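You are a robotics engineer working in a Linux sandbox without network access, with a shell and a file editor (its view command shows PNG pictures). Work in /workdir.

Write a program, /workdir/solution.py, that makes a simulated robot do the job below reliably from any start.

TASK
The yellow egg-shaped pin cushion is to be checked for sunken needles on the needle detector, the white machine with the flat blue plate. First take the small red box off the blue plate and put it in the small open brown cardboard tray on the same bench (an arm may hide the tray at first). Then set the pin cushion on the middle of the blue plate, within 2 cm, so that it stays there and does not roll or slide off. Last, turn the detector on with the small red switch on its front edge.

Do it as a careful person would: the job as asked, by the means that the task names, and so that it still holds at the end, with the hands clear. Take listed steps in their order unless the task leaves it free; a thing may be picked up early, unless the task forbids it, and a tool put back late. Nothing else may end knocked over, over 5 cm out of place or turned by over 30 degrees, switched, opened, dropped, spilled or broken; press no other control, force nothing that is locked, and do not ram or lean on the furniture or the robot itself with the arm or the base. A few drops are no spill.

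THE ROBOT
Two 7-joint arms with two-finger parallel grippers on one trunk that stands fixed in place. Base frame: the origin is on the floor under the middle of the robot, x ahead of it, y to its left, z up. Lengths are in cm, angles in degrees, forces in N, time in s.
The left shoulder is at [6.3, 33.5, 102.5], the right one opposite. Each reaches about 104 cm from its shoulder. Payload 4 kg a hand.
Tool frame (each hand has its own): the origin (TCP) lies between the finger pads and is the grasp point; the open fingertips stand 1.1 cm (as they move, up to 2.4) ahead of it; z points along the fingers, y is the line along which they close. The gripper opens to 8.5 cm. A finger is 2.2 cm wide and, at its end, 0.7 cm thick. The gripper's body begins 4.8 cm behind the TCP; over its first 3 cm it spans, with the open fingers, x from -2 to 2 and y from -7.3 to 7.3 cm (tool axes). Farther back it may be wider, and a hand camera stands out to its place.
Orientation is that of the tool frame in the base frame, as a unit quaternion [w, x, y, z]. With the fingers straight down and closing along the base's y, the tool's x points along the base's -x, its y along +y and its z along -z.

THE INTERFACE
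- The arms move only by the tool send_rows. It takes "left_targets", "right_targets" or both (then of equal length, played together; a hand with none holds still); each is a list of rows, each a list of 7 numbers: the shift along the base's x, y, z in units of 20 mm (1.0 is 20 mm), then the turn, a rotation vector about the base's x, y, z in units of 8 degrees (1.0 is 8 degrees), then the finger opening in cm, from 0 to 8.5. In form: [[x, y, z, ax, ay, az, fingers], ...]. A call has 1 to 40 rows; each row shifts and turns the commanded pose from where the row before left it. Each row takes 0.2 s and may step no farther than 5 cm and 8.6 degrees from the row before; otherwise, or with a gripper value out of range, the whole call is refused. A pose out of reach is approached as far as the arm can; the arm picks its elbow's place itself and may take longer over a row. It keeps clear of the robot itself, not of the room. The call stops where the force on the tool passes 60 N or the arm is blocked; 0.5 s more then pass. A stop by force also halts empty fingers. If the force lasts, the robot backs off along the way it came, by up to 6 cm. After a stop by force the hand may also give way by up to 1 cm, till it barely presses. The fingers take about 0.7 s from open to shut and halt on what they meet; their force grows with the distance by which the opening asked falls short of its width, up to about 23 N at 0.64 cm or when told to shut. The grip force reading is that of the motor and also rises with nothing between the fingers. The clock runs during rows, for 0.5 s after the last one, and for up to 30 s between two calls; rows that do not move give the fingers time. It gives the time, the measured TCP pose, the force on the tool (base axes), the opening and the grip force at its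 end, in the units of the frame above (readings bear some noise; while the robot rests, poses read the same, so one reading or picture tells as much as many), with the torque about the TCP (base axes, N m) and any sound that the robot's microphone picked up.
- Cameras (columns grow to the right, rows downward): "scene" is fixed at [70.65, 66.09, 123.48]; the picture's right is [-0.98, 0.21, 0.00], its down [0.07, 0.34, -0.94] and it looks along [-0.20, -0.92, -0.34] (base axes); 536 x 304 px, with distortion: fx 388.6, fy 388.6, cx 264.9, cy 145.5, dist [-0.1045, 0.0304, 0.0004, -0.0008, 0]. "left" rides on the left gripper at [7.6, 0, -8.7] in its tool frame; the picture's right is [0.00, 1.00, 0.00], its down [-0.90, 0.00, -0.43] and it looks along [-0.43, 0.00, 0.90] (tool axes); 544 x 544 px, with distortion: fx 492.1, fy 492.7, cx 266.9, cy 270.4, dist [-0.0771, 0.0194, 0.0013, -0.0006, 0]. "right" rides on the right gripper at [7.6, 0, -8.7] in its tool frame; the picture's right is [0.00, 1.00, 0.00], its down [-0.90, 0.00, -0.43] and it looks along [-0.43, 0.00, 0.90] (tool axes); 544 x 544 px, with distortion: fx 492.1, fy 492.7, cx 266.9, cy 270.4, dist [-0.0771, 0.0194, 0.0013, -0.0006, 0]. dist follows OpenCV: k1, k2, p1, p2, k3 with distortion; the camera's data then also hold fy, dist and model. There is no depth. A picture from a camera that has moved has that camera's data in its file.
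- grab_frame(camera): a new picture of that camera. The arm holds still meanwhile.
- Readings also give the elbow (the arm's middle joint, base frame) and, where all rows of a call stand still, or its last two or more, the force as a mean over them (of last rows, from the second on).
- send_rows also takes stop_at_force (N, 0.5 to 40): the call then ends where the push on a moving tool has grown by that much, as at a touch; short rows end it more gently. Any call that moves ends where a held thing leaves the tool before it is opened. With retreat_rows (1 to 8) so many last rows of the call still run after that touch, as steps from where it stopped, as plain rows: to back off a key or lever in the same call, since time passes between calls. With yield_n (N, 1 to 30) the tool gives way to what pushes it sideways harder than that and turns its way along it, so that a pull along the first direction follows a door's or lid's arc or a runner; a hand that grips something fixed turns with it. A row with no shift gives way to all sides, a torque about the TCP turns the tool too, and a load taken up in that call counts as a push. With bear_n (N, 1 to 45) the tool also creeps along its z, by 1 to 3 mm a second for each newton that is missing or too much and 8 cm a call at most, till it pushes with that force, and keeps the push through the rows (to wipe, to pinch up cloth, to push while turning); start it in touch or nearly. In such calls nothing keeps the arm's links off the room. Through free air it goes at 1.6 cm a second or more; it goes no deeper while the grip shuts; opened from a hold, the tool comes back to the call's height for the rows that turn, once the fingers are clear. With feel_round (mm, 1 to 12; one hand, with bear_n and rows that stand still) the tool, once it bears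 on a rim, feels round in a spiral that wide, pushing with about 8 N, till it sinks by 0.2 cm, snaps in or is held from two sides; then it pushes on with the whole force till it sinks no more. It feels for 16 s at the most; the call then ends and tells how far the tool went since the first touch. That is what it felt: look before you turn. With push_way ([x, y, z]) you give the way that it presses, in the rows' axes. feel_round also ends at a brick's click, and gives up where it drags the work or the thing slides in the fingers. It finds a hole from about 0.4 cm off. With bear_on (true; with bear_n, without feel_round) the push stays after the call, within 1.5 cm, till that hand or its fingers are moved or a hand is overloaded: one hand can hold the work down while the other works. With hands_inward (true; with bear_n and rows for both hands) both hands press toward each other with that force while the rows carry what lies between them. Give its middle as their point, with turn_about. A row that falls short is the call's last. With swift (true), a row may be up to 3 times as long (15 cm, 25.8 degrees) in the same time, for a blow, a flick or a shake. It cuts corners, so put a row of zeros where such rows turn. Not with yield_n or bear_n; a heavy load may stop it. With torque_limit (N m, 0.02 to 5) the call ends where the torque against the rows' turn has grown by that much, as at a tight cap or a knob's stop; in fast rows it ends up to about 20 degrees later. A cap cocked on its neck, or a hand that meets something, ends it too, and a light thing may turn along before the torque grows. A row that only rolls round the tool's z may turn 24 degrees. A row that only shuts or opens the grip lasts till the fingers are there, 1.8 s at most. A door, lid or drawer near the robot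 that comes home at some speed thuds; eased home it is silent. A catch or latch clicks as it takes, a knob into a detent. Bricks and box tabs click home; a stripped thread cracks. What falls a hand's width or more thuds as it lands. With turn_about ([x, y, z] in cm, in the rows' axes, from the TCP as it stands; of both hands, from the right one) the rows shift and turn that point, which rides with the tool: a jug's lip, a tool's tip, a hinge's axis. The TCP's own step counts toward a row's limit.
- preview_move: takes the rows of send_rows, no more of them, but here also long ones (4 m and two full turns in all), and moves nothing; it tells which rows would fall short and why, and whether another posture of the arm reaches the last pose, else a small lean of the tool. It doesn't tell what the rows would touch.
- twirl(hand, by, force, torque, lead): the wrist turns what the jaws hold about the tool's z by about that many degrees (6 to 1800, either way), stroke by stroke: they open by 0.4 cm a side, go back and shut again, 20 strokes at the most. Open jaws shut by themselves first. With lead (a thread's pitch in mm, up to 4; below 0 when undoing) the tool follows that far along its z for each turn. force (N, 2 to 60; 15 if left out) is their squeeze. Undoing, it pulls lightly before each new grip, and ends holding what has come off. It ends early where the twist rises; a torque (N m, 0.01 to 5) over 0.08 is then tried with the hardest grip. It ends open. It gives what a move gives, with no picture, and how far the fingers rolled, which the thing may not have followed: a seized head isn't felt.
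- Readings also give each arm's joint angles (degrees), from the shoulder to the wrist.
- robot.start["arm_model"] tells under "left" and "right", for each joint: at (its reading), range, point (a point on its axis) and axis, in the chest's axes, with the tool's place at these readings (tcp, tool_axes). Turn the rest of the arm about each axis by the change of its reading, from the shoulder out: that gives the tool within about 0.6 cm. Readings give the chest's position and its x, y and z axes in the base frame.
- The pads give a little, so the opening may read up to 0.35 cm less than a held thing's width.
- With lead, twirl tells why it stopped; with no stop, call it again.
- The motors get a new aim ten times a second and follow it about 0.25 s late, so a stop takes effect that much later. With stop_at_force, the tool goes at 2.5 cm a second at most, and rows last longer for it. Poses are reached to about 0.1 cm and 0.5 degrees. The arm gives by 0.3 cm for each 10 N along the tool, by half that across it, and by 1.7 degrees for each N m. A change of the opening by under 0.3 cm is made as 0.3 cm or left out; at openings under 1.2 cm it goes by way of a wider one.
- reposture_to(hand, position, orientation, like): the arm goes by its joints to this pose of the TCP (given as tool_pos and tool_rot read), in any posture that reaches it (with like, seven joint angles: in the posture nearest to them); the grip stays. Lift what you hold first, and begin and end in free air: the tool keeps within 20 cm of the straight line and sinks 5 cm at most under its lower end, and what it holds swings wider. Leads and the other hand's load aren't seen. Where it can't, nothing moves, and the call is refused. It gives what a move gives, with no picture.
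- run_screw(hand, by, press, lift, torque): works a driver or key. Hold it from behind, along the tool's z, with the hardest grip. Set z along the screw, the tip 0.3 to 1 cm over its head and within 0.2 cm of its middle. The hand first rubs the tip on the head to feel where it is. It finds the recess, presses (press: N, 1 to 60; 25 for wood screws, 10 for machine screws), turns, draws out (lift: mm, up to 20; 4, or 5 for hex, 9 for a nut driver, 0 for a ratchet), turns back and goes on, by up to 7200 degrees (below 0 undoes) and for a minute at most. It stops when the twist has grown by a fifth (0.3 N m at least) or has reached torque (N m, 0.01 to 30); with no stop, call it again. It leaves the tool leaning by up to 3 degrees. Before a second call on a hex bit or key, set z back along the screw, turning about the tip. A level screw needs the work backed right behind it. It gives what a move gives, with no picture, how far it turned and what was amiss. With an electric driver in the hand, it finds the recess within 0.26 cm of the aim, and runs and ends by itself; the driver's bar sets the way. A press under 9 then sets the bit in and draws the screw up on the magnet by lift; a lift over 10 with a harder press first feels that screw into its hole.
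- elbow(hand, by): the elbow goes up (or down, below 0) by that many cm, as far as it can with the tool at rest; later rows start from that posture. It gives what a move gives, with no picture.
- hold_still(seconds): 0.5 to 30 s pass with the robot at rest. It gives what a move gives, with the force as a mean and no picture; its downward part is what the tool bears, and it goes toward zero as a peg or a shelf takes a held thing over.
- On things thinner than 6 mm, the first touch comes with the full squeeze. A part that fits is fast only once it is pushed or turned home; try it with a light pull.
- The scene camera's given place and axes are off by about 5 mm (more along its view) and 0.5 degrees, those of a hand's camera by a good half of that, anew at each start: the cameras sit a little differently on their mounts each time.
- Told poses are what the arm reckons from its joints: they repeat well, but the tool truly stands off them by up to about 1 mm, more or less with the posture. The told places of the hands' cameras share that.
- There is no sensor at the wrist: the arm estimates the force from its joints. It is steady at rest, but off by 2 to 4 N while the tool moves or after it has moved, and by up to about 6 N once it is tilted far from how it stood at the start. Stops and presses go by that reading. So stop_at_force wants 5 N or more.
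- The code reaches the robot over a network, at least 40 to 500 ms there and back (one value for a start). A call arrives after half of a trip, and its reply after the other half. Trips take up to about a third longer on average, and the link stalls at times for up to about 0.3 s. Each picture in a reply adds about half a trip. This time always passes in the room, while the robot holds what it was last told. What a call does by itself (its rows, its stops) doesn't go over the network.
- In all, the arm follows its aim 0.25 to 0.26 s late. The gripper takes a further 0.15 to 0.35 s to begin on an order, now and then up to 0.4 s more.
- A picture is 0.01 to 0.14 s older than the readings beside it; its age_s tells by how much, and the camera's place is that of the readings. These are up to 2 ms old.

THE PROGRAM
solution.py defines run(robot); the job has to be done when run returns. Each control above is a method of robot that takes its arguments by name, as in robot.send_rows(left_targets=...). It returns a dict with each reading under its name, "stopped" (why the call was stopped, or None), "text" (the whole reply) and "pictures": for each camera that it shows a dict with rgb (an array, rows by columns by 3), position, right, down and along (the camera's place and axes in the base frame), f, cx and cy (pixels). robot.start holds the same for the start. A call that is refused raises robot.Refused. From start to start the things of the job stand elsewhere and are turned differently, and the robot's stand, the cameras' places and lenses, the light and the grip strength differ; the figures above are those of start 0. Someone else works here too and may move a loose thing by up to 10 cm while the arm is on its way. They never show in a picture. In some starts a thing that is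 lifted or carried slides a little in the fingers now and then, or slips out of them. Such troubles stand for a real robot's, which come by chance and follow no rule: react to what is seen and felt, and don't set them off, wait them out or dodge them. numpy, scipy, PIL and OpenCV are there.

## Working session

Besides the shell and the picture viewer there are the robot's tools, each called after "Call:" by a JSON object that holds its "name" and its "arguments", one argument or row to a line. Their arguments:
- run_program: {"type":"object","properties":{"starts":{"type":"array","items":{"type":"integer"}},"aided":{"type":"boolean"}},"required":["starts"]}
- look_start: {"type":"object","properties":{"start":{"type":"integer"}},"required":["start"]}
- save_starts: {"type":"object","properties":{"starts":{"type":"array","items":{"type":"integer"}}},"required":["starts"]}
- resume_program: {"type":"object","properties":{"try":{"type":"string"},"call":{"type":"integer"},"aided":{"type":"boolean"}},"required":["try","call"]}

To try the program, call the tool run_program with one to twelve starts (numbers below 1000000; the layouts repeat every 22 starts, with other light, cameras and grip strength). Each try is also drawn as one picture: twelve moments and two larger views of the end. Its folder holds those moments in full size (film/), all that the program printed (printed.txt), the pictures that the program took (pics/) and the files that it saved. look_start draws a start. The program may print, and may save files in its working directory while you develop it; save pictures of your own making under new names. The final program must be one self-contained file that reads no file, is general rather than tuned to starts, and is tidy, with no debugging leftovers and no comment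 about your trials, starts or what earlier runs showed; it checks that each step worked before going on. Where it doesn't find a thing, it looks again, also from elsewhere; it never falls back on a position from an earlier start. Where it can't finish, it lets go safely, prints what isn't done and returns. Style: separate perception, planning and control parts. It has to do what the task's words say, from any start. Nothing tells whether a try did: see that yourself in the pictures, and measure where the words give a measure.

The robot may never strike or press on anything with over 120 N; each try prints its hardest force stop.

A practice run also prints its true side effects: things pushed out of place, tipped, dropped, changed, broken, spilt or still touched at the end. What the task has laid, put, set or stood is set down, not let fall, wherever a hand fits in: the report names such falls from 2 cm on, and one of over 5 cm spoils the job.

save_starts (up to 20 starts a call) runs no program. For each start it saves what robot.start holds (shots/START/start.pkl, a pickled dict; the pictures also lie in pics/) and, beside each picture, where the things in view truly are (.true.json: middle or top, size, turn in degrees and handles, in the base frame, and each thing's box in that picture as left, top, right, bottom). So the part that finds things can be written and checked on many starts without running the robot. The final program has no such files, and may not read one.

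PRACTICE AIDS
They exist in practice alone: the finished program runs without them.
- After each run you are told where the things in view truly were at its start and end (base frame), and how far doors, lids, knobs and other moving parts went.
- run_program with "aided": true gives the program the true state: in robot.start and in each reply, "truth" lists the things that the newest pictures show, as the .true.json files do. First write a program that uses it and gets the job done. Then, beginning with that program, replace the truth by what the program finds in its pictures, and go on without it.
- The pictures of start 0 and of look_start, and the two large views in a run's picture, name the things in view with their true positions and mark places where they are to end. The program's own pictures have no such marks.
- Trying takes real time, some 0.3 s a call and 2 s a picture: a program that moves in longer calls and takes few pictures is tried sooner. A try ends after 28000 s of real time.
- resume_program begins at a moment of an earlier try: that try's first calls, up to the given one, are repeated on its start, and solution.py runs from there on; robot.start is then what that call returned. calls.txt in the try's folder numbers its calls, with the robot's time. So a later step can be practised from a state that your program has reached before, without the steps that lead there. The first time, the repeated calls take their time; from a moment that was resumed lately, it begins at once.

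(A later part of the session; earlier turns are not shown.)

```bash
        pose = grasp.pose
        if abs(pose.yaw - ahead) > 125:
            continue
        gap = grasp.clearance(pose, obstacles, thing.foot)
        cost += crowding(gap) + 0.002 * abs(pose.yaw - ahead) + 0.002 * abs(pose.yaw - hand_yaw)
        cost += sum(1.0 for old in failed
                    if flat_distance(old.place, pose.place) < 1.5 and abs(wrap(old.yaw - pose.yaw, 180)) < 8)
        if gap > -0.3:
            ranked.append((cost, grasp))
    for _, grasp in sorted(ranked, key=lambda entry: entry[0])[:60]:
        if (kinematics.reaches(grasp.pose.shifted(HOVER * UP), grasp.pose)
                and plan_release(name, grasp, bench, kinematics)):
            return grasp
    return None


def release_places(name, grasp, bench, ahead):
    """Points on which the held thing may be stood, each with a tool yaw and a cost."""
    if name == 'box':
        floor = bench.tray.point(0, 0, TRAY_FLOOR - TRAY_SIZE[2] / 2)
        return [(0.0, floor, wrap(bench.tray.yaw + 90 * quarter)) for quarter in range(4)]
    if grasp.firm:
        return [(0.01 * abs(skew), bench.plate.centre, ahead + skew) for skew in (0, 20, -20, 40)]
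    places, cushion = [], grasp.thing
    for distance, direction in product((2.0, 3.5, 5.0), range(0, 360, 30)):
        moved = replace(cushion, centre=cushion.centre + distance * heading(direction))
        waist = np.array([moved.point(along, across) for along in (-3, 0, 3) for across in (-3, 3)])
        gap = clearance(waist, [block for block in bench.obstacles(name) if block.top > cushion.foot + 0.5])
        toward_edge = max(0.0, -distance * heading(direction) @ heading(bench.plate.yaw))
        if bench.level_at(moved.centre) == bench.level_at(cushion.centre):
            places.append((0.05 * distance + 0.2 * toward_edge - min(gap, 3.5),
                           moved.point(0, 0, -cushion.size[2] / 2), grasp.pose.yaw))
    return places


def plan_release(name, grasp, bench, kinematics):
    """The pose in which to let go of the thing, or None."""
    goal = bench.tray if name == 'box' else bench.plate if grasp.firm else grasp.thing
    ahead = bearing(goal.centre - kinematics.shoulder)
    ranked = []
    for cost, foot, yaw in release_places(name, grasp, bench, ahead):
        pose = grasp.holding_at(foot, yaw)
        gap = grasp.clearance(pose, bench.obstacles(without=name), foot[2])
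        if abs(yaw - ahead) <= 125 and gap > 0:
            ranked.append((cost + crowding(gap - 0.6) + 0.002 * abs(yaw - grasp.pose.yaw), pose))
    for _, pose in sorted(ranked, key=lambda entry: entry[0])[:6]:
        if kinematics.reaches(pose.shifted(HOVER * UP), pose):
            return pose
    return None


def carry_height(name, grasp, goal, bench):
    """The TCP height at which the held thing passes over everything near the straight way."""
    way = np.linspace(grasp.pose.place, goal.place, 25) * [1, 1, 0]
    tops = [block.top for block in bench.obstacles(without=name) if block.distance(way).min() < 6.0]
    hanging = grasp.pose.place[2] - grasp.thing.foot
    return max(grasp.pose.place[2], goal.place[2], max(tops, default=0) + hanging) + CARRY_GAP


def plan_switching(cap, plate):
    """Poses of a hand that pinches the cap and turns with the lever about its pivot.

    A pinched cap cannot swivel between the pads, so a hand that only rose would lift the machine.
    """
    first_lean, sweep = 22.0, 42.0
    inward, sideways = heading(plate.yaw), heading(plate.yaw + 90)
    swing = np.radians(LEVER_SWING)
    pivot = cap + LEVER_LENGTH * (np.cos(swing) * inward + np.sin(swing) * UP)
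    pinch = Pose(cap, plate.yaw, first_lean)
    pinch = pinch.shifted(pinch.rotation.apply([-0.15, 0, 0.65 - fingertip(1.4)]))
    return [Pose(pivot + Rotation.from_rotvec(sideways * angle, degrees=True).apply(pinch.place - pivot),
                 plate.yaw, first_lean - angle) for angle in np.linspace(0, sweep, 15)]


E
cat > dev/p4_ctrl.py <<'E'
# ======================================================================================
# Control
# ======================================================================================

class Unfinished(Exception):
    """A step that could not be done."""


class Arm:
    """Moves one arm and keeps its latest readings."""

    def __init__(self, robot, side):
        self.robot, self.side, self.readings = robot, side, robot.start
        self.kinematics = Kinematics(robot.start, side)
        self.calibration = Calibration()
        self.opening = min(self.read('opening'), FULL_OPENING)
        self.aim = self.measured()

    def read(self, name):
        return self.readings[f'{self.side}_{name}']

    def tool_rotation(self):
        return Rotation.from_quat(np.roll(self.read('tool_rot'), -1))

    def measured(self):
        _, closing, axis = self.tool_rotation().as_matrix().T
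        yaw = wrap(bearing(closing) + 90)
        lean = float(np.degrees(np.arctan2(axis @ heading(yaw), -axis[2])))
        return Pose(np.array(self.read('tool_pos'), float), yaw, lean)

    def fly(self, pose):
        """Go by the joints, through free air, into the planned posture. False if that is not possible."""
        joints = self.kinematics.solve(pose)
        if joints is None:
            return False
        try:
            self.readings = self.robot.reposture_to(
                hand=self.side, position=pose.place.tolist(), like=joints.tolist(),
                orientation=np.roll(pose.rotation.as_quat(), 1).tolist())
        except self.robot.Refused:
            return False
        self.aim = self.measured()
        return not self.readings['stopped'] and np.linalg.norm(self.aim.place - pose.place) < 1.0

    def send(self, rows, guard=None):
        limits = {'stop_at_force': guard} if guard else {}
        for first in range(0, len(rows), 40):
            self.readings = self.robot.send_rows(**{f'{self.side}_targets': rows[first:first + 40]}, **limits)
            if self.readings['stopped']:
                self.aim = self.measured()
                return False
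        return True

    def follow(self, poses, guard=None):
        """Pass through closely spaced poses. False if the arm was stopped on the way."""
        rows = [[*((b.place - a.place) / 2).tolist(),
                 *((b.rotation * a.rotation.inv()).as_rotvec(degrees=True) / 8).tolist(), self.opening]
                for a, b in zip([self.aim, *poses], poses)]
        self.aim = poses[-1]
        return self.send(rows, guard)

    def line(self, pose, step=2.0, guard=None):
        """Go straight to the pose, `step` cm a row; with a guard, stop at a push of that many N."""
        swing = abs(pose.yaw - self.aim.yaw) + abs(pose.lean - self.aim.lean)
        count = int(max(np.linalg.norm(pose.place - self.aim.place) / step, swing / 5)) + 1
        return self.follow([self.aim.toward(pose, (i + 1) / count) for i in range(count)], guard)

    def rise(self, height):
        """Go straight up; where that leads out of reach, draw back along the fingers instead."""
        ways = [self.aim.shifted(height * UP), self.aim.shifted(-height * self.aim.axis)]
        self.line(next((way for way in ways if self.kinematics.reaches(way)), ways[-1]), step=1.5)

    def fingers(self, *openings):
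        self.opening = float(openings[-1])
        self.send([[0.0] * 6 + [float(opening)] for opening in (*openings, self.opening)])

    def squeezing(self):
        return self.read('finger_force') > 1.0

    def wait(self, seconds):
        self.readings = self.robot.hold_still(seconds=seconds)

    def look(self):
        picture = self.robot.grab_frame(camera=self.side)['pictures'][self.side]
        return View(picture, self.calibration, np.array(self.read('tool_pos')), self.tool_rotation(),
                    self.read('opening'))

    def look_at(self, target, distance, yaw=0.0, lean=27.0):
        """A view of the target; leans further or comes closer where the reach demands it."""
        for more_lean, share in ((0, 1.0), (8, 1.0), (8, 0.85), (18, 1.0), (28, 1.0), (-12, 1.0)):
            if self.fly(viewpoint(target, distance * share, yaw, lean + more_lean)):
                return self.look()
        return None


class Job:
    """The steps of the task, each checked by sight before the next begins."""

    ATTEMPTS = 8
    FINDERS = {'tray': find_tray, 'box': find_box, 'cushion': find_cushion}
    COLOURS = {'box': 'red', 'cushion': 'yellow'}

    def __init__(self, robot):
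        self.arm, self.other_arm = Arm(robot, 'right'), Arm(robot, 'left')
        self.bench = None
        self.held = None            # the Grasp, while a thing is in the hand
        self.failed_grasps = []

    # ---- looking round -------------------------------------------------------------------

    def prepare(self):
        """Put the idle arm out of the way, find the detector and calibrate the camera on it."""
        idle, arm = self.other_arm, self.arm
        if idle.aim.place[1] < idle.kinematics.shoulder[1] - 10:
            rests = [Pose(idle.kinematics.shoulder + shift, 0.0, 0.0) for shift in ([26, -5, 10], [32, -5, 14])]
            if not any(idle.fly(rest) for rest in rests):
                raise Unfinished('the left arm cannot be moved out of the way')
        if arm.opening < FULL_OPENING - 0.3:
            arm.fingers(FULL_OPENING)
        for shift, yaw in (([42, 0, 12], -5), ([42, 18, 12], 15), ([44, -4, 12], -25), ([38, 34, 12], 35)):
            if not arm.fly(Pose(arm.kinematics.shoulder + shift, yaw, 45.0)):
                continue
            first = arm.look()
            if plate := find_plate(first):
                break
        else:
            raise Unfinished('the blue plate was not found')
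        views = [first] + [arm.look_at(plate.point(along, across), distance, plate.yaw + yaw, lean)
                           for along, across, distance, yaw, lean in
                           ((-6, -2, 33, -80, 35), (-5, 0, 34, 0, 24), (-8, 2, 30, 80, 16))]
        views = [view for view in views if view]
        self.bench = Bench(calibrate(views, plate))
        for view in views:
            self.note(view)

    def note(self, view):
        """Take down whatever a view shows, and return the names of these things."""
        seen = set()
        for name, finder in self.FINDERS.items():
            if thing := finder(view, self.bench):
                setattr(self.bench, name, thing)
                seen.add(name)
        known, winder = self.bench.winder, find_winder(view, self.bench)
        if winder and (not known or np.prod(winder.size) > np.prod(known.size)):
            self.bench.winder = winder
        return seen

    def shows(self, name, target, distance, yaw=0.0, lean=27.0):
        view = self.arm.look_at(target, distance, yaw, lean)
        return view is not None and name in self.note(view)

    def locate(self, name):
        """Look for a thing where it was last, then over the bench, and finish with a look from above."""
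        plate, last = self.bench.plate, getattr(self.bench, name)
        lookouts = [(last.centre, 33, 0, 27)] if last else []
        lookouts += [(plate.point(along, across), distance, yaw, lean) for along, across, distance, yaw, lean in
                     ((-11, 30, 40, 0, 28), (-2, 2, 40, 0, 30), (-10, 16, 42, 0, 40), (-12, 48, 40, 20, 32),
                      (6, 26, 42, 10, 45), (-6, -20, 38, -45, 42), (-12, 32, 36, -40, 45), (-8, 24, 36, 60, 45))]
        for target, distance, yaw, lean in lookouts:
            found = self.shows(name, target, distance, yaw, lean)
            for _ in range(3):
                if not found:
                    break
                thing = getattr(self.bench, name)
                if flat_distance(thing.centre, target) < 4.0 and lean < 30:
                    return thing
                target, lean = thing.centre, 27
                found = self.shows(name, target, 33)
        raise Unfinished(f'the {name} was not found')

    def agrees(self, name, grasp):
        """How well a new picture shows the thing where it belongs between the fingers."""
        thing = grasp.thing
        shape = CUBE if name == 'box' else CUSHION_SURFACE / CUSHION_SIZE
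        points = thing.centre + turn('z', thing.yaw).apply(shape * thing.size)
        return agreement(self.arm.look(), self.COLOURS[name], grasp.carried(self.arm.measured(), points))

    # ---- picking up and setting down -----------------------------------------------------

    def hover(self, name):
        """Come over the thing until a close look bears out the planned grasp. Returns it or None."""
        arm = self.arm
        for looks in range(5):
            grasp = plan_grasp(name, self.bench, arm.kinematics, arm.aim.yaw, self.failed_grasps)
            if grasp is None:
                print(f'No free grasp on the {name}.')
                return None
            above = grasp.pose.shifted(HOVER * UP)
            if looks and np.linalg.norm(above.place - arm.aim.place) < 2.0 and abs(above.yaw - arm.aim.yaw) < 30:
                if abs(grasp.opening - arm.opening) > 0.05:
                    arm.fingers(grasp.opening)
                return grasp if arm.line(above) else None
            if not arm.fly(above):
                self.failed_grasps.append(grasp.pose)
                return None
            thing = self.FINDERS[name](arm.look(), self.bench)
            if thing is None:
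                return None
            setattr(self.bench, name, thing)
        return None

    def pick(self, name):
        """Close the fingers on the thing. On failure the empty hand is back in the air."""
        arm, grasp = self.arm, self.hover(name)
        if grasp is None:
            return False
        arm.line(grasp.pose, step=0.6, guard=8)
        if arm.aim.place[2] > grasp.pose.place[2] + 0.5:
            print(f'The hand met something on its way down to the {name}.')
            self.failed_grasps.append(grasp.pose)
        elif self.agrees(name, grasp) < 0.55:
            print(f'The {name} is no longer between the fingers.')
        else:
            arm.fingers(*np.linspace(min(grasp.width + 0.3, grasp.opening), grasp.squeeze, 3))
            if arm.squeezing():
                self.held = grasp
                return True
            print(f'The fingers closed without taking the {name}.')
            self.failed_grasps.append(grasp.pose)
            arm.fingers(grasp.opening)
        arm.line(grasp.pose.shifted(HOVER * UP), step=1.5)
        return False

    def still_held(self, name):
        """Check the hold by feel; if it feels slack and the thing is still there, close further."""
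        arm = self.arm
        if not arm.squeezing() and self.agrees(name, self.held) > 0.35:
            arm.fingers(max(arm.opening - 1.2, 1.2))
        if not arm.squeezing():
            print(f'The {name} slipped out of the fingers.')
            self.held = None
        return self.held is not None

    def carry(self, name, pose, step):
        """Move with the thing in the hand. False if it was lost or the way is blocked."""
        for _ in range(3):
            arrived = self.arm.line(pose, step)
            if not self.still_held(name):
                return False
            if arrived:
                return True
        return False

    def tray_confirmed(self):
        """Look past the held box at the tray, and for it if it has gone. True if it is where it was."""
        arm, bench, known = self.arm, self.bench, self.bench.tray
        start = arm.aim
        for height, back in ((0, 0), (7, 4), (18, 7), (18, -3), (18, 15)):
            pose = start.shifted(height * UP - back * heading(start.yaw))
            if height and not (arm.kinematics.reaches(pose) and self.carry('box', pose, 1.5)):
                if self.held:
                    continue
                return False
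            view = arm.look()
            view.hide(self.held.carried(arm.measured(), replace(
                self.held.thing, size=np.add(self.held.thing.size, 1.2)).corners()))
            if tray := find_tray(view, bench, near=known) or (height and find_tray(view, bench)):
                bench.tray = tray
                return not height and flat_distance(tray.centre, known.centre) < 1.0
        raise Unfinished('the tray was lost from sight')

    def lower(self, pose):
        """Lower the held thing until it is felt to stand. Returns how far over `pose` that was."""
        arm = self.arm
        if arm.aim.place[2] > pose.place[2] + 2.0:
            arm.line(pose.shifted(1.8 * UP), step=0.5, guard=7)
        for _ in range(4):
            before = arm.aim.place[2]
            arm.line(pose.shifted(-0.7 * UP), step=0.15, guard=6)
            if arm.aim.place[2] < pose.place[2] + 0.4 or before - arm.aim.place[2] < 0.3:
                break
        return arm.aim.place[2] - pose.place[2]

    def release(self):
        arm, grasp = self.arm, self.held
        arm.fingers(*np.linspace(arm.opening, grasp.opening, 5)[1:])
        self.held = None

    def deliver(self, name):
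        """Take the held thing to its goal and set it down there. False if it was lost on the way."""
        arm, grasp = self.arm, self.held
        for _ in range(6):
            goal = plan_release(name, grasp, self.bench, arm.kinematics)
            if goal is None:
                raise Unfinished(f'there is no way to set the {name} down')
            height = carry_height(name, grasp, goal, self.bench) if grasp.firm else goal.place[2] + 0.5
            if not (self.carry(name, arm.aim.at_height(max(height, arm.aim.place[2])), 0.8)
                    and self.carry(name, goal.at_height(height), 1.8 if grasp.firm else 0.5)):
                break
            if name == 'box' and not self.tray_confirmed():
                if self.held:
                    continue
                break
            short = self.lower(goal)
            if not self.still_held(name):
                return arm.aim.place[2] < goal.place[2] + 1.5
            if name == 'cushion' or short < 2.5:
                self.release()
                return grasp.firm
        if self.held:
            raise Unfinished(f'the way for the {name} is blocked')
        return False

    def withdraw(self):
        self.arm.rise(HOVER)
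        if self.arm.opening < FULL_OPENING:
            self.arm.fingers(FULL_OPENING)

    def in_place(self, name, tolerance):
        """Whether a fresh look finds the thing at rest at its goal."""
        thing = self.locate(name)
        if name == 'box':
            tray = self.bench.tray
            return all(tray.covers(corner, 0.3) for corner in thing.corners()) and thing.foot < tray.foot + 1.5
        self.arm.wait(1.5)
        again = find_cushion(self.arm.look(), self.bench)
        return (again is not None and flat_distance(again.centre, thing.centre) < 0.25
                and flat_distance(again.centre, self.bench.plate.centre) < tolerance)

    def transfer(self, name):
        """Bring the box or the cushion to its goal, starting over wherever a step fails."""
        self.failed_grasps = []
        self.locate(name)
        for attempt in range(self.ATTEMPTS):
            set_down = False
            if self.pick(name):
                set_down = self.deliver(name)
                self.withdraw()
                if set_down:
                    goal = self.bench.tray if name == 'box' else self.bench.plate
                    setattr(self.bench, name, replace(getattr(self.bench, name), centre=goal.centre))
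            elif self.arm.opening < FULL_OPENING:
                self.arm.fingers(FULL_OPENING)
            last = attempt == self.ATTEMPTS - 1
            if not (set_down or last):
                self.locate(name)
            elif self.in_place(name, 1.0 if attempt < 4 else 1.5):
                return
        raise Unfinished(f'the {name} could not be brought to its place')

    # ---- the steps -----------------------------------------------------------------------

    def move_box(self):
        self.locate('tray')
        self.transfer('box')

    def place_cushion(self):
        self.transfer('cushion')

    def read_switch(self, near):
        """The cap's place and the lever's state, from one slanting view and one from above."""
        plate = self.bench.plate
        for yaw, distance in ((-55, 27), (-85, 30), (-40, 34)):
            views = [self.arm.look_at(near, distance, plate.yaw + yaw, 52),
                     self.arm.look_at(near, distance - 4, plate.yaw, 18)]
            if switch := find_switch([view for view in views if view], plate):
                return switch
        raise Unfinished('the switch was not found')

    def switch_on(self):
        arm, plate = self.arm, self.bench.plate
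        cap = plate.point(-PLATE_SIZE[0] / 2 - 3.0, -5.0, -PIVOT_DEPTH)
        for pinch in (1.2, 0.0, 1.2, 0.0, None):
            cap, is_on = self.read_switch(cap)
            if is_on:
                return
            if pinch is None:
                break
            arc = plan_switching(cap, plate)
            arm.fingers(3.2)
            before = arc[0].shifted(-9.0 * arc[0].axis)
            if arm.fly(before):
                if arm.line(arc[0], step=0.5, guard=8):
                    arm.fingers(2.0, pinch)
                    arm.follow(arc[1:], guard=22)
                    arm.fingers(3.2)
                arm.line(arm.aim.shifted(2.0 * UP - 1.0 * heading(plate.yaw)), step=0.8)
                arm.line(replace(before, lean=10.0).shifted(2.0 * UP))
            arm.fingers(FULL_OPENING)
        raise Unfinished('the switch did not stay up')

    def check_cushion(self):
        if not self.in_place('cushion', 1.6):
            self.transfer('cushion')

    def let_go(self):
        """Stand a held thing on whatever is under it and take the hand clear."""
        arm = self.arm
        if self.held:
            foot = np.array([*arm.aim.place[:2], self.bench.level])
            self.lower(arm.aim.at_height(self.held.holding_at(foot, arm.aim.yaw).place[2]))
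            self.release()
            self.withdraw()
        elif self.bench and arm.aim.place[2] < self.bench.plate.top + HOVER:
            arm.fingers(max(arm.opening, 3.2))
            arm.rise(HOVER)


def run(robot):
    job = Job(robot)
    steps = [('find the detector', job.prepare),
             ('put the red box in the tray', job.move_box),
             ('set the pin cushion on the middle of the plate', job.place_cushion),
             ('turn the detector on', job.switch_on),
             ('make sure that the pin cushion has stayed in place', job.check_cushion)]
    for index, (words, step) in enumerate(steps):
        try:
            step()
        except (Unfinished, robot.Refused) as reason:
            print(f'Stopped: {reason}. Not done: ' + '; '.join(words for words, _ in steps[index:]) + '.')
            try:
                job.let_go()
            except robot.Refused as refusal:
                print(f'The hand could not be taken clear: {refusal}')
            return
        print(f'Done: {words}.')
E
cat > dev/p9_dev.py <<'E'

import pickle, time
DBG=[]; SHOTS=[]
np.set_printoptions(precision=2,suppress=True,linewidth=200)
_run=run
def _fmt(r):
    if isinstance(r,Block): return f"B{r.centre} {r.yaw:.0f} {np.round(r.size,1)}"
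    if isinstance(r,Pose): return f"P{r.place} {r.yaw:.0f} {r.lean:.0f}"
    if isinstance(r,Grasp): return f"G {_fmt(r.pose)} op {r.opening:.1f} w {r.width:.1f} firm {r.firm}"
    if isinstance(r,float): return f"{r:.2f}"
    return str(r)
def _trace(owner,name,is_dict=False):
    f=owner[name] if is_dict else getattr(owner,name)
    def g(*a,**k):
        r=f(*a,**k)
        if r is not None or name in('plan_grasp','find_switch'): print('   ',name,_fmt(r),DBG[-1] if name in('find_tray','tray','find_switch') and DBG else '')
        return r
    if is_dict: owner[name]=g
    else: setattr(owner,name,g)
class _Robot:
    def __init__(s,r): s.r=r; s.start=r.start; s.Refused=r.Refused; s.n=0; s.last=r.start
    def __getattr__(s,name):
        f=getattr(s.r,name)
        def g(**k):
            try: l=f(**k)
            except s.Refused as e: print('REFUSED',name,e); raise
            s.n+=1
            if name=='grab_frame':
                a=s.last; tr=l.get('truth',[])
                SHOTS.append(dict(tag=str(s.n),pic=l['pictures'][k['camera']],truth=tr,pos=np.array(a['right_tool_pos']),rot=np.roll(a['right_tool_rot'],-1),open=a['right_opening']))
                print(f'{s.n} PIC{len(SHOTS)-1}',*[f"{t['name'].split()[-1]}{t['centre']}{t.get('yaw',t.get('now'))}/{t.get('tilt','')}" for t in tr if 'centre' in t and t['name'] in('hook box','pin cushion','bits tray','needle detector power switch')])
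            else:
                s.last=l
                extra=[x for x in l['text'].split('\n') if not x.startswith(('left_','right_','chest','time_s','right joints','left joints','stop'))]
                print(s.n,name[:4],l['time_s'],l['right_tool_pos'],'F',l['right_ft_force'],'op',l['right_opening'],l['right_finger_force'],'E',np.round(l['right_elbow']),('STOP '+l['stopped'][:130]) if l['stopped'] else '',extra or '')
            return l
        return g
def run(robot):
    G=globals()
    for n in ('find_tray','plan_grasp','find_switch','calibrate','agreement'): _trace(G,n,True)
    for n in list(Job.FINDERS): _trace(Job.FINDERS,n,True)
    try: _run(_Robot(robot))
    finally: pickle.dump(SHOTS,open('shots.pkl','wb'))
E
cat > build.sh <<'E'
cd /workdir
if [ "$1" = final ]; then cat dev/p1_head.py dev/p2_perc.py dev/p3_plan.py dev/p4_ctrl.py | grep -v 'DBG.append' > solution.py
else cat dev/p1_head.py dev/p2_perc.py dev/p3_plan.py dev/p4_ctrl.py dev/p9_dev.py $1 > solution.py; fi
python3 -m py_compile solution.py
E
bash build.sh; python3 - <<'E'
import sys,time; sys.argv=['']
exec(open('dev/t_cal.py').read().split("if __name__")[0]+open('dev/p3_plan.py').read())
for run in ('runs/005_start8','runs/005_start10'):
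    S,cal,V,B=setup(run,False)
    T={s['tag']:s for s in S}
    for a,b in (('p1','s1'),('p1','s2')):
        print([cap_pixel(mk(T[x],cal),B.plate) for x in (a,b)],find_switch([mk(T[a],cal),mk(T[b],cal)],B.plate),DBG[-1:])
    print(find_box(mk(T['p3'],cal),B),find_box(mk(T['s1'],cal),B))
    B.tray=find_tray(mk(T['t2'],cal),B);B.winder=find_winder(mk(T['t1'],cal),B);B.box=find_box(mk(T['b1'],cal),B);B.cushion=find_cushion(mk(T['c1'],cal),B)
    k=Kinematics(pickle.load(open('shots/8/start.pkl','rb')),'right')
    for n in('box','cushion'):
        t=time.time();g=plan_grasp(n,B,k,0,[]);r=plan_release(n,g,B,k);print(n,g.pose,g.opening,g.clearance(g.pose,B.obstacles(n),g.thing.foot),r,carry_height(n,g,r,B),time.time()-t)
    p=B.plate
    for a in [(p.point(-6,-2),33,-80,35),(p.point(-5,0),34,0,24),(p.point(-8,2),30,80,16),(p.point(-18.5,-10,-3),27,-55,52),(p.point(-18.5,-10,-3),23,0,18)]:
        v=viewpoint(*a);q=k.solve(v);print(v.place,q if q is None else (q.round(),k.forward(q)[0][3].round(),k.forward(q)[0][5].round()))
kl=Kinematics(pickle.load(open('shots/8/start.pkl','rb')),'left');print(kl.solve(Pose(kl.shoulder+[26,-5,10],0.,0.)))
E
```

```text
[array([485.65, 309.62]), array([264.22, 276.57])] (array([ 59.52, -55.24,  79.93]), False) [(np.float64(0.01593609878127122), np.float64(0.7836015008462801))]
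[array([485.65, 309.62]), array([261.78, 280.  ])] (array([ 59.34, -55.09,  79.93]), False) [(np.float64(0.24323384482422564), np.float64(0.7119195826096768))]
None None
box Pose(place=array([ 79.57, -54.83,  85.56]), yaw=8.765086039655671, lean=16) 8.5 10.818437145077342 Pose(place=array([65.45, -6.85, 80.86]), yaw=-6.0, lean=16) 89.36395371149824 0.13790392875671387
cushion Pose(place=array([ 68.19, -25.49,  80.81]), yaw=-27.364191654932824, lean=15) 8.5 0.34442606052086816 Pose(place=array([ 77.95, -45.22,  85.81]), yaw=-29.29994198883746, lean=15) 88.80693318983641 0.48690295219421387
[ 70.79 -40.62 104.12] (array([ 18.,  48.,  26.,  46.,  15.,  83., -82.]), array([ 36., -24., 130.]), array([ 68., -23., 129.]))
[ 70.42 -45.22 106.01] (array([  4.,  33.,  33.,  67., -29.,  63.,  29.]), array([ 29., -32., 137.]), array([ 58., -45., 134.]))
[ 69.95 -43.2  102.2 ] (array([-11.,  54.,  24.,  28., -36., 103.,  99.]), array([ 40., -40., 127.]), array([ 68., -52., 132.]))
[ 53.79 -47.13  92.87] (array([  39.,   32.,   40.,  125.,   86.,   25., -142.]), array([ 24., -19., 138.]), array([ 40., -27., 112.]))
[ 57.91 -55.23  92.24] (array([ -5.,  33.,  36.,  93., -39.,  49.,  57.]), array([ 29., -36., 137.]), array([ 48., -55., 122.]))
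[array([481.2 , 305.88]), array([267.59, 263.5 ])] (array([ 54.76, -44.91,  79.71]), False) [(np.float64(0.07296490706571199), np.float64(0.6943920873271067))]
[array([481.2 , 305.88]), array([269.95, 266.37])] (array([ 54.57, -44.92,  79.71]), False) [(np.float64(0.15469218452070277), np.float64(0.7757669001152788))]
None None
box Pose(place=array([ 73.27, -34.98,  85.35]), yaw=-0.025385282940192155, lean=16) 8.5 12.318569608176851 Pose(place=array([55.33,  5.58, 80.65]), yaw=93.0, lean=16) 88.84582499994809 0.15706825256347656
cushion Pose(place=array([ 54.78, -14.76,  80.59]), yaw=-10.196697245209862, lean=15) 8.49854478595341 1.8196761385481142 Pose(place=array([ 73.15, -34.99,  85.59]), yaw=-1.2898099997705155, lean=15) 90.78880447828627 0.574242115020752
[ 65.99 -30.38 103.9 ] (array([ 31.,  45.,  28.,  53.,  16.,  85., -92.]), array([ 32., -18., 132.]), array([ 63., -13., 129.]))
[ 65.62 -34.98 105.79] (array([ 24.,  26.,  41.,  81., -26.,  56.,  21.]), array([ 23., -26., 140.]), array([ 53., -35., 134.]))
[ 65.16 -32.96 101.98] (array([  4.,  41.,  29.,  56., -34.,  89., 100.]), array([ 34., -32., 134.]), array([ 64., -41., 132.]))
[ 48.98 -36.88  92.65] (array([  59.,   31.,   41.,  127.,   65.,   35., -137.]), array([ 18., -14., 138.]), array([ 35., -17., 112.]))
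[ 53.1  -44.98  92.02] (array([ 15.,  26.,  46., 110., -41.,  41.,  53.]), array([ 24., -29., 140.]), array([ 44., -45., 121.]))
[-63.22 -12.21 -56.22  96.77 -10.12  90.08   7.6 ]
```

```bash
cd /workdir && ls && cat build.sh && wc -l dev/*.py && cat dev/p1_head.py
```

```text
__pycache__
build.sh
dev
geo.py
mont.py
pics
pl.sh
runs
sh.py
shots
solution.py
start0
summ.py
swiv.py
v
cd /workdir
if [ "$1" = final ]; then cat dev/p1_head.py dev/p2_perc.py dev/p3_plan.py dev/p4_ctrl.py | grep -v 'DBG.append' > solution.py
else cat dev/p1_head.py dev/p2_perc.py dev/p3_plan.py dev/p4_ctrl.py dev/p9_dev.py $1 > solution.py; fi
python3 -m py_compile solution.py
   90 dev/aided.py
   63 dev/lib0.py
  109 dev/p1_head.py
  414 dev/p2_perc.py
  245 dev/p3_plan.py
  416 dev/p4_ctrl.py
   43 dev/p9_dev.py
   22 dev/t_cal.py
   22 dev/t_find.py
 1424 total
"""Check the pin cushion on the needle detector.

The red box goes from the blue plate into the cardboard tray, the pin cushion onto the middle of
the plate, and the detector's toggle switch is turned up. The right arm does all of it, guided by
its hand camera. Lengths are in cm and angles in degrees, in the robot's base frame.
"""
from dataclasses import dataclass, replace
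from itertools import product

import cv2
import numpy as np
from scipy.optimize import least_squares
from scipy.spatial.transform import Rotation

# ======================================================================================
# Shapes of the things and of the hand
# ======================================================================================

PLATE_SIZE = (31.0, 25.0)            # the blue area: front to back, side to side
PLATE_HEIGHT = 5.0                   # over the bench
BOX_SIZE = (6.0, 4.0, 2.2)
CUSHION_SIZE = (9.0, 7.0, 5.5)
CUSHION_EXPONENT = 2.3               # its outline is a little fuller than an ellipse
TRAY_SIZE = (17.0, 13.0, 5.0)
TRAY_FLOOR = 0.3
TRAY_WALL = 0.9                      # with the waves of its rim
WINDER_HEIGHT = 5.8                  # the orange machine beside the detector
LEVER_LENGTH = 2.2                   # from the switch's pivot to the middle of its cap
LEVER_SWING = 25.0                   # under the level when off, over it when on
PIVOT_DEPTH = 2.2                    # under the plate's top

FULL_OPENING = 8.5
CAMERA_PLACE = np.array([7.6, 0.0, -8.7])      # tool frame
CAMERA_AXIS = np.array([-0.43, 0.0, 0.903])
UP = np.array([0.0, 0.0, 1.0])
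CUBE = np.array(list(product((-0.5, 0.5), repeat=3)))


def heading(yaw):
    return np.array([np.cos(np.radians(yaw)), np.sin(np.radians(yaw)), 0.0])


def bearing(vector):
    return float(np.degrees(np.arctan2(vector[1], vector[0])))


def turn(axis, angle):
    return Rotation.from_euler(axis, angle, degrees=True)


def wrap(angle, period=360.0):
    return (angle + period / 2) % period - period / 2


def flat_distance(a, b):
    return float(np.hypot(a[0] - b[0], a[1] - b[1]))


@dataclass(frozen=True)
class Block:
    """An upright cuboid whose first side runs along yaw."""
    centre: np.ndarray
    yaw: float
    size: tuple

    @property
    def top(self):
        return self.centre[2] + self.size[2] / 2

    @property
    def foot(self):
        return self.centre[2] - self.size[2] / 2

    def point(self, along, across, up=0.0):
        return self.centre + along * heading(self.yaw) + across * heading(self.yaw + 90) + up * UP

    def local(self, points):
        return (points - self.centre) @ np.array([heading(self.yaw), heading(self.yaw + 90), UP]).T

    def corners(self):
        return self.centre + turn('z', self.yaw).apply(CUBE * self.size)

    def covers(self, point, margin=0.0):
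        return bool(np.all(np.abs(self.local(point)[:2]) <= np.array(self.size[:2]) / 2 + margin))

    def distance(self, points):
        """Signed distance from the block, taken as reaching down without end."""
        local = self.local(points)
        local[:, :2] = np.abs(local[:, :2])
        beyond = local - np.array(self.size) / 2
        return np.linalg.norm(np.maximum(beyond, 0), axis=1) + np.minimum(beyond.max(axis=1), 0)


def fingertip(opening):
    """How far the fingertips stand ahead of the TCP: they swing forward as they close."""
    return 1.05 + 5.4 * (np.sqrt(1 - (opening / 11.43 - 0.092) ** 2) - 0.758)


def hand_parts(opening):
    """The hand as cuboids in the tool frame, each given by two opposite corners."""
    inner, tip = opening / 2, fingertip(opening)
    finger = [((-1.1, inner, tip - 3.7), (1.1, inner + 0.7, tip)),
              ((-0.7, inner, tip - 4.3), (0.7, inner + 1.35, tip - 0.55)),
              ((-2.0, inner, tip - 6.0), (2.0, inner + 1.35, tip - 3.6)),
              ((-0.8, inner, tip - 6.0), (0.8, inner + 3.0, tip - 4.1))]
    mirrored = [((a[0], -a[1], a[2]), (b[0], -b[1], b[2])) for a, b in finger]
    return [(np.array(a), np.array(b)) for a, b in finger + mirrored]
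```

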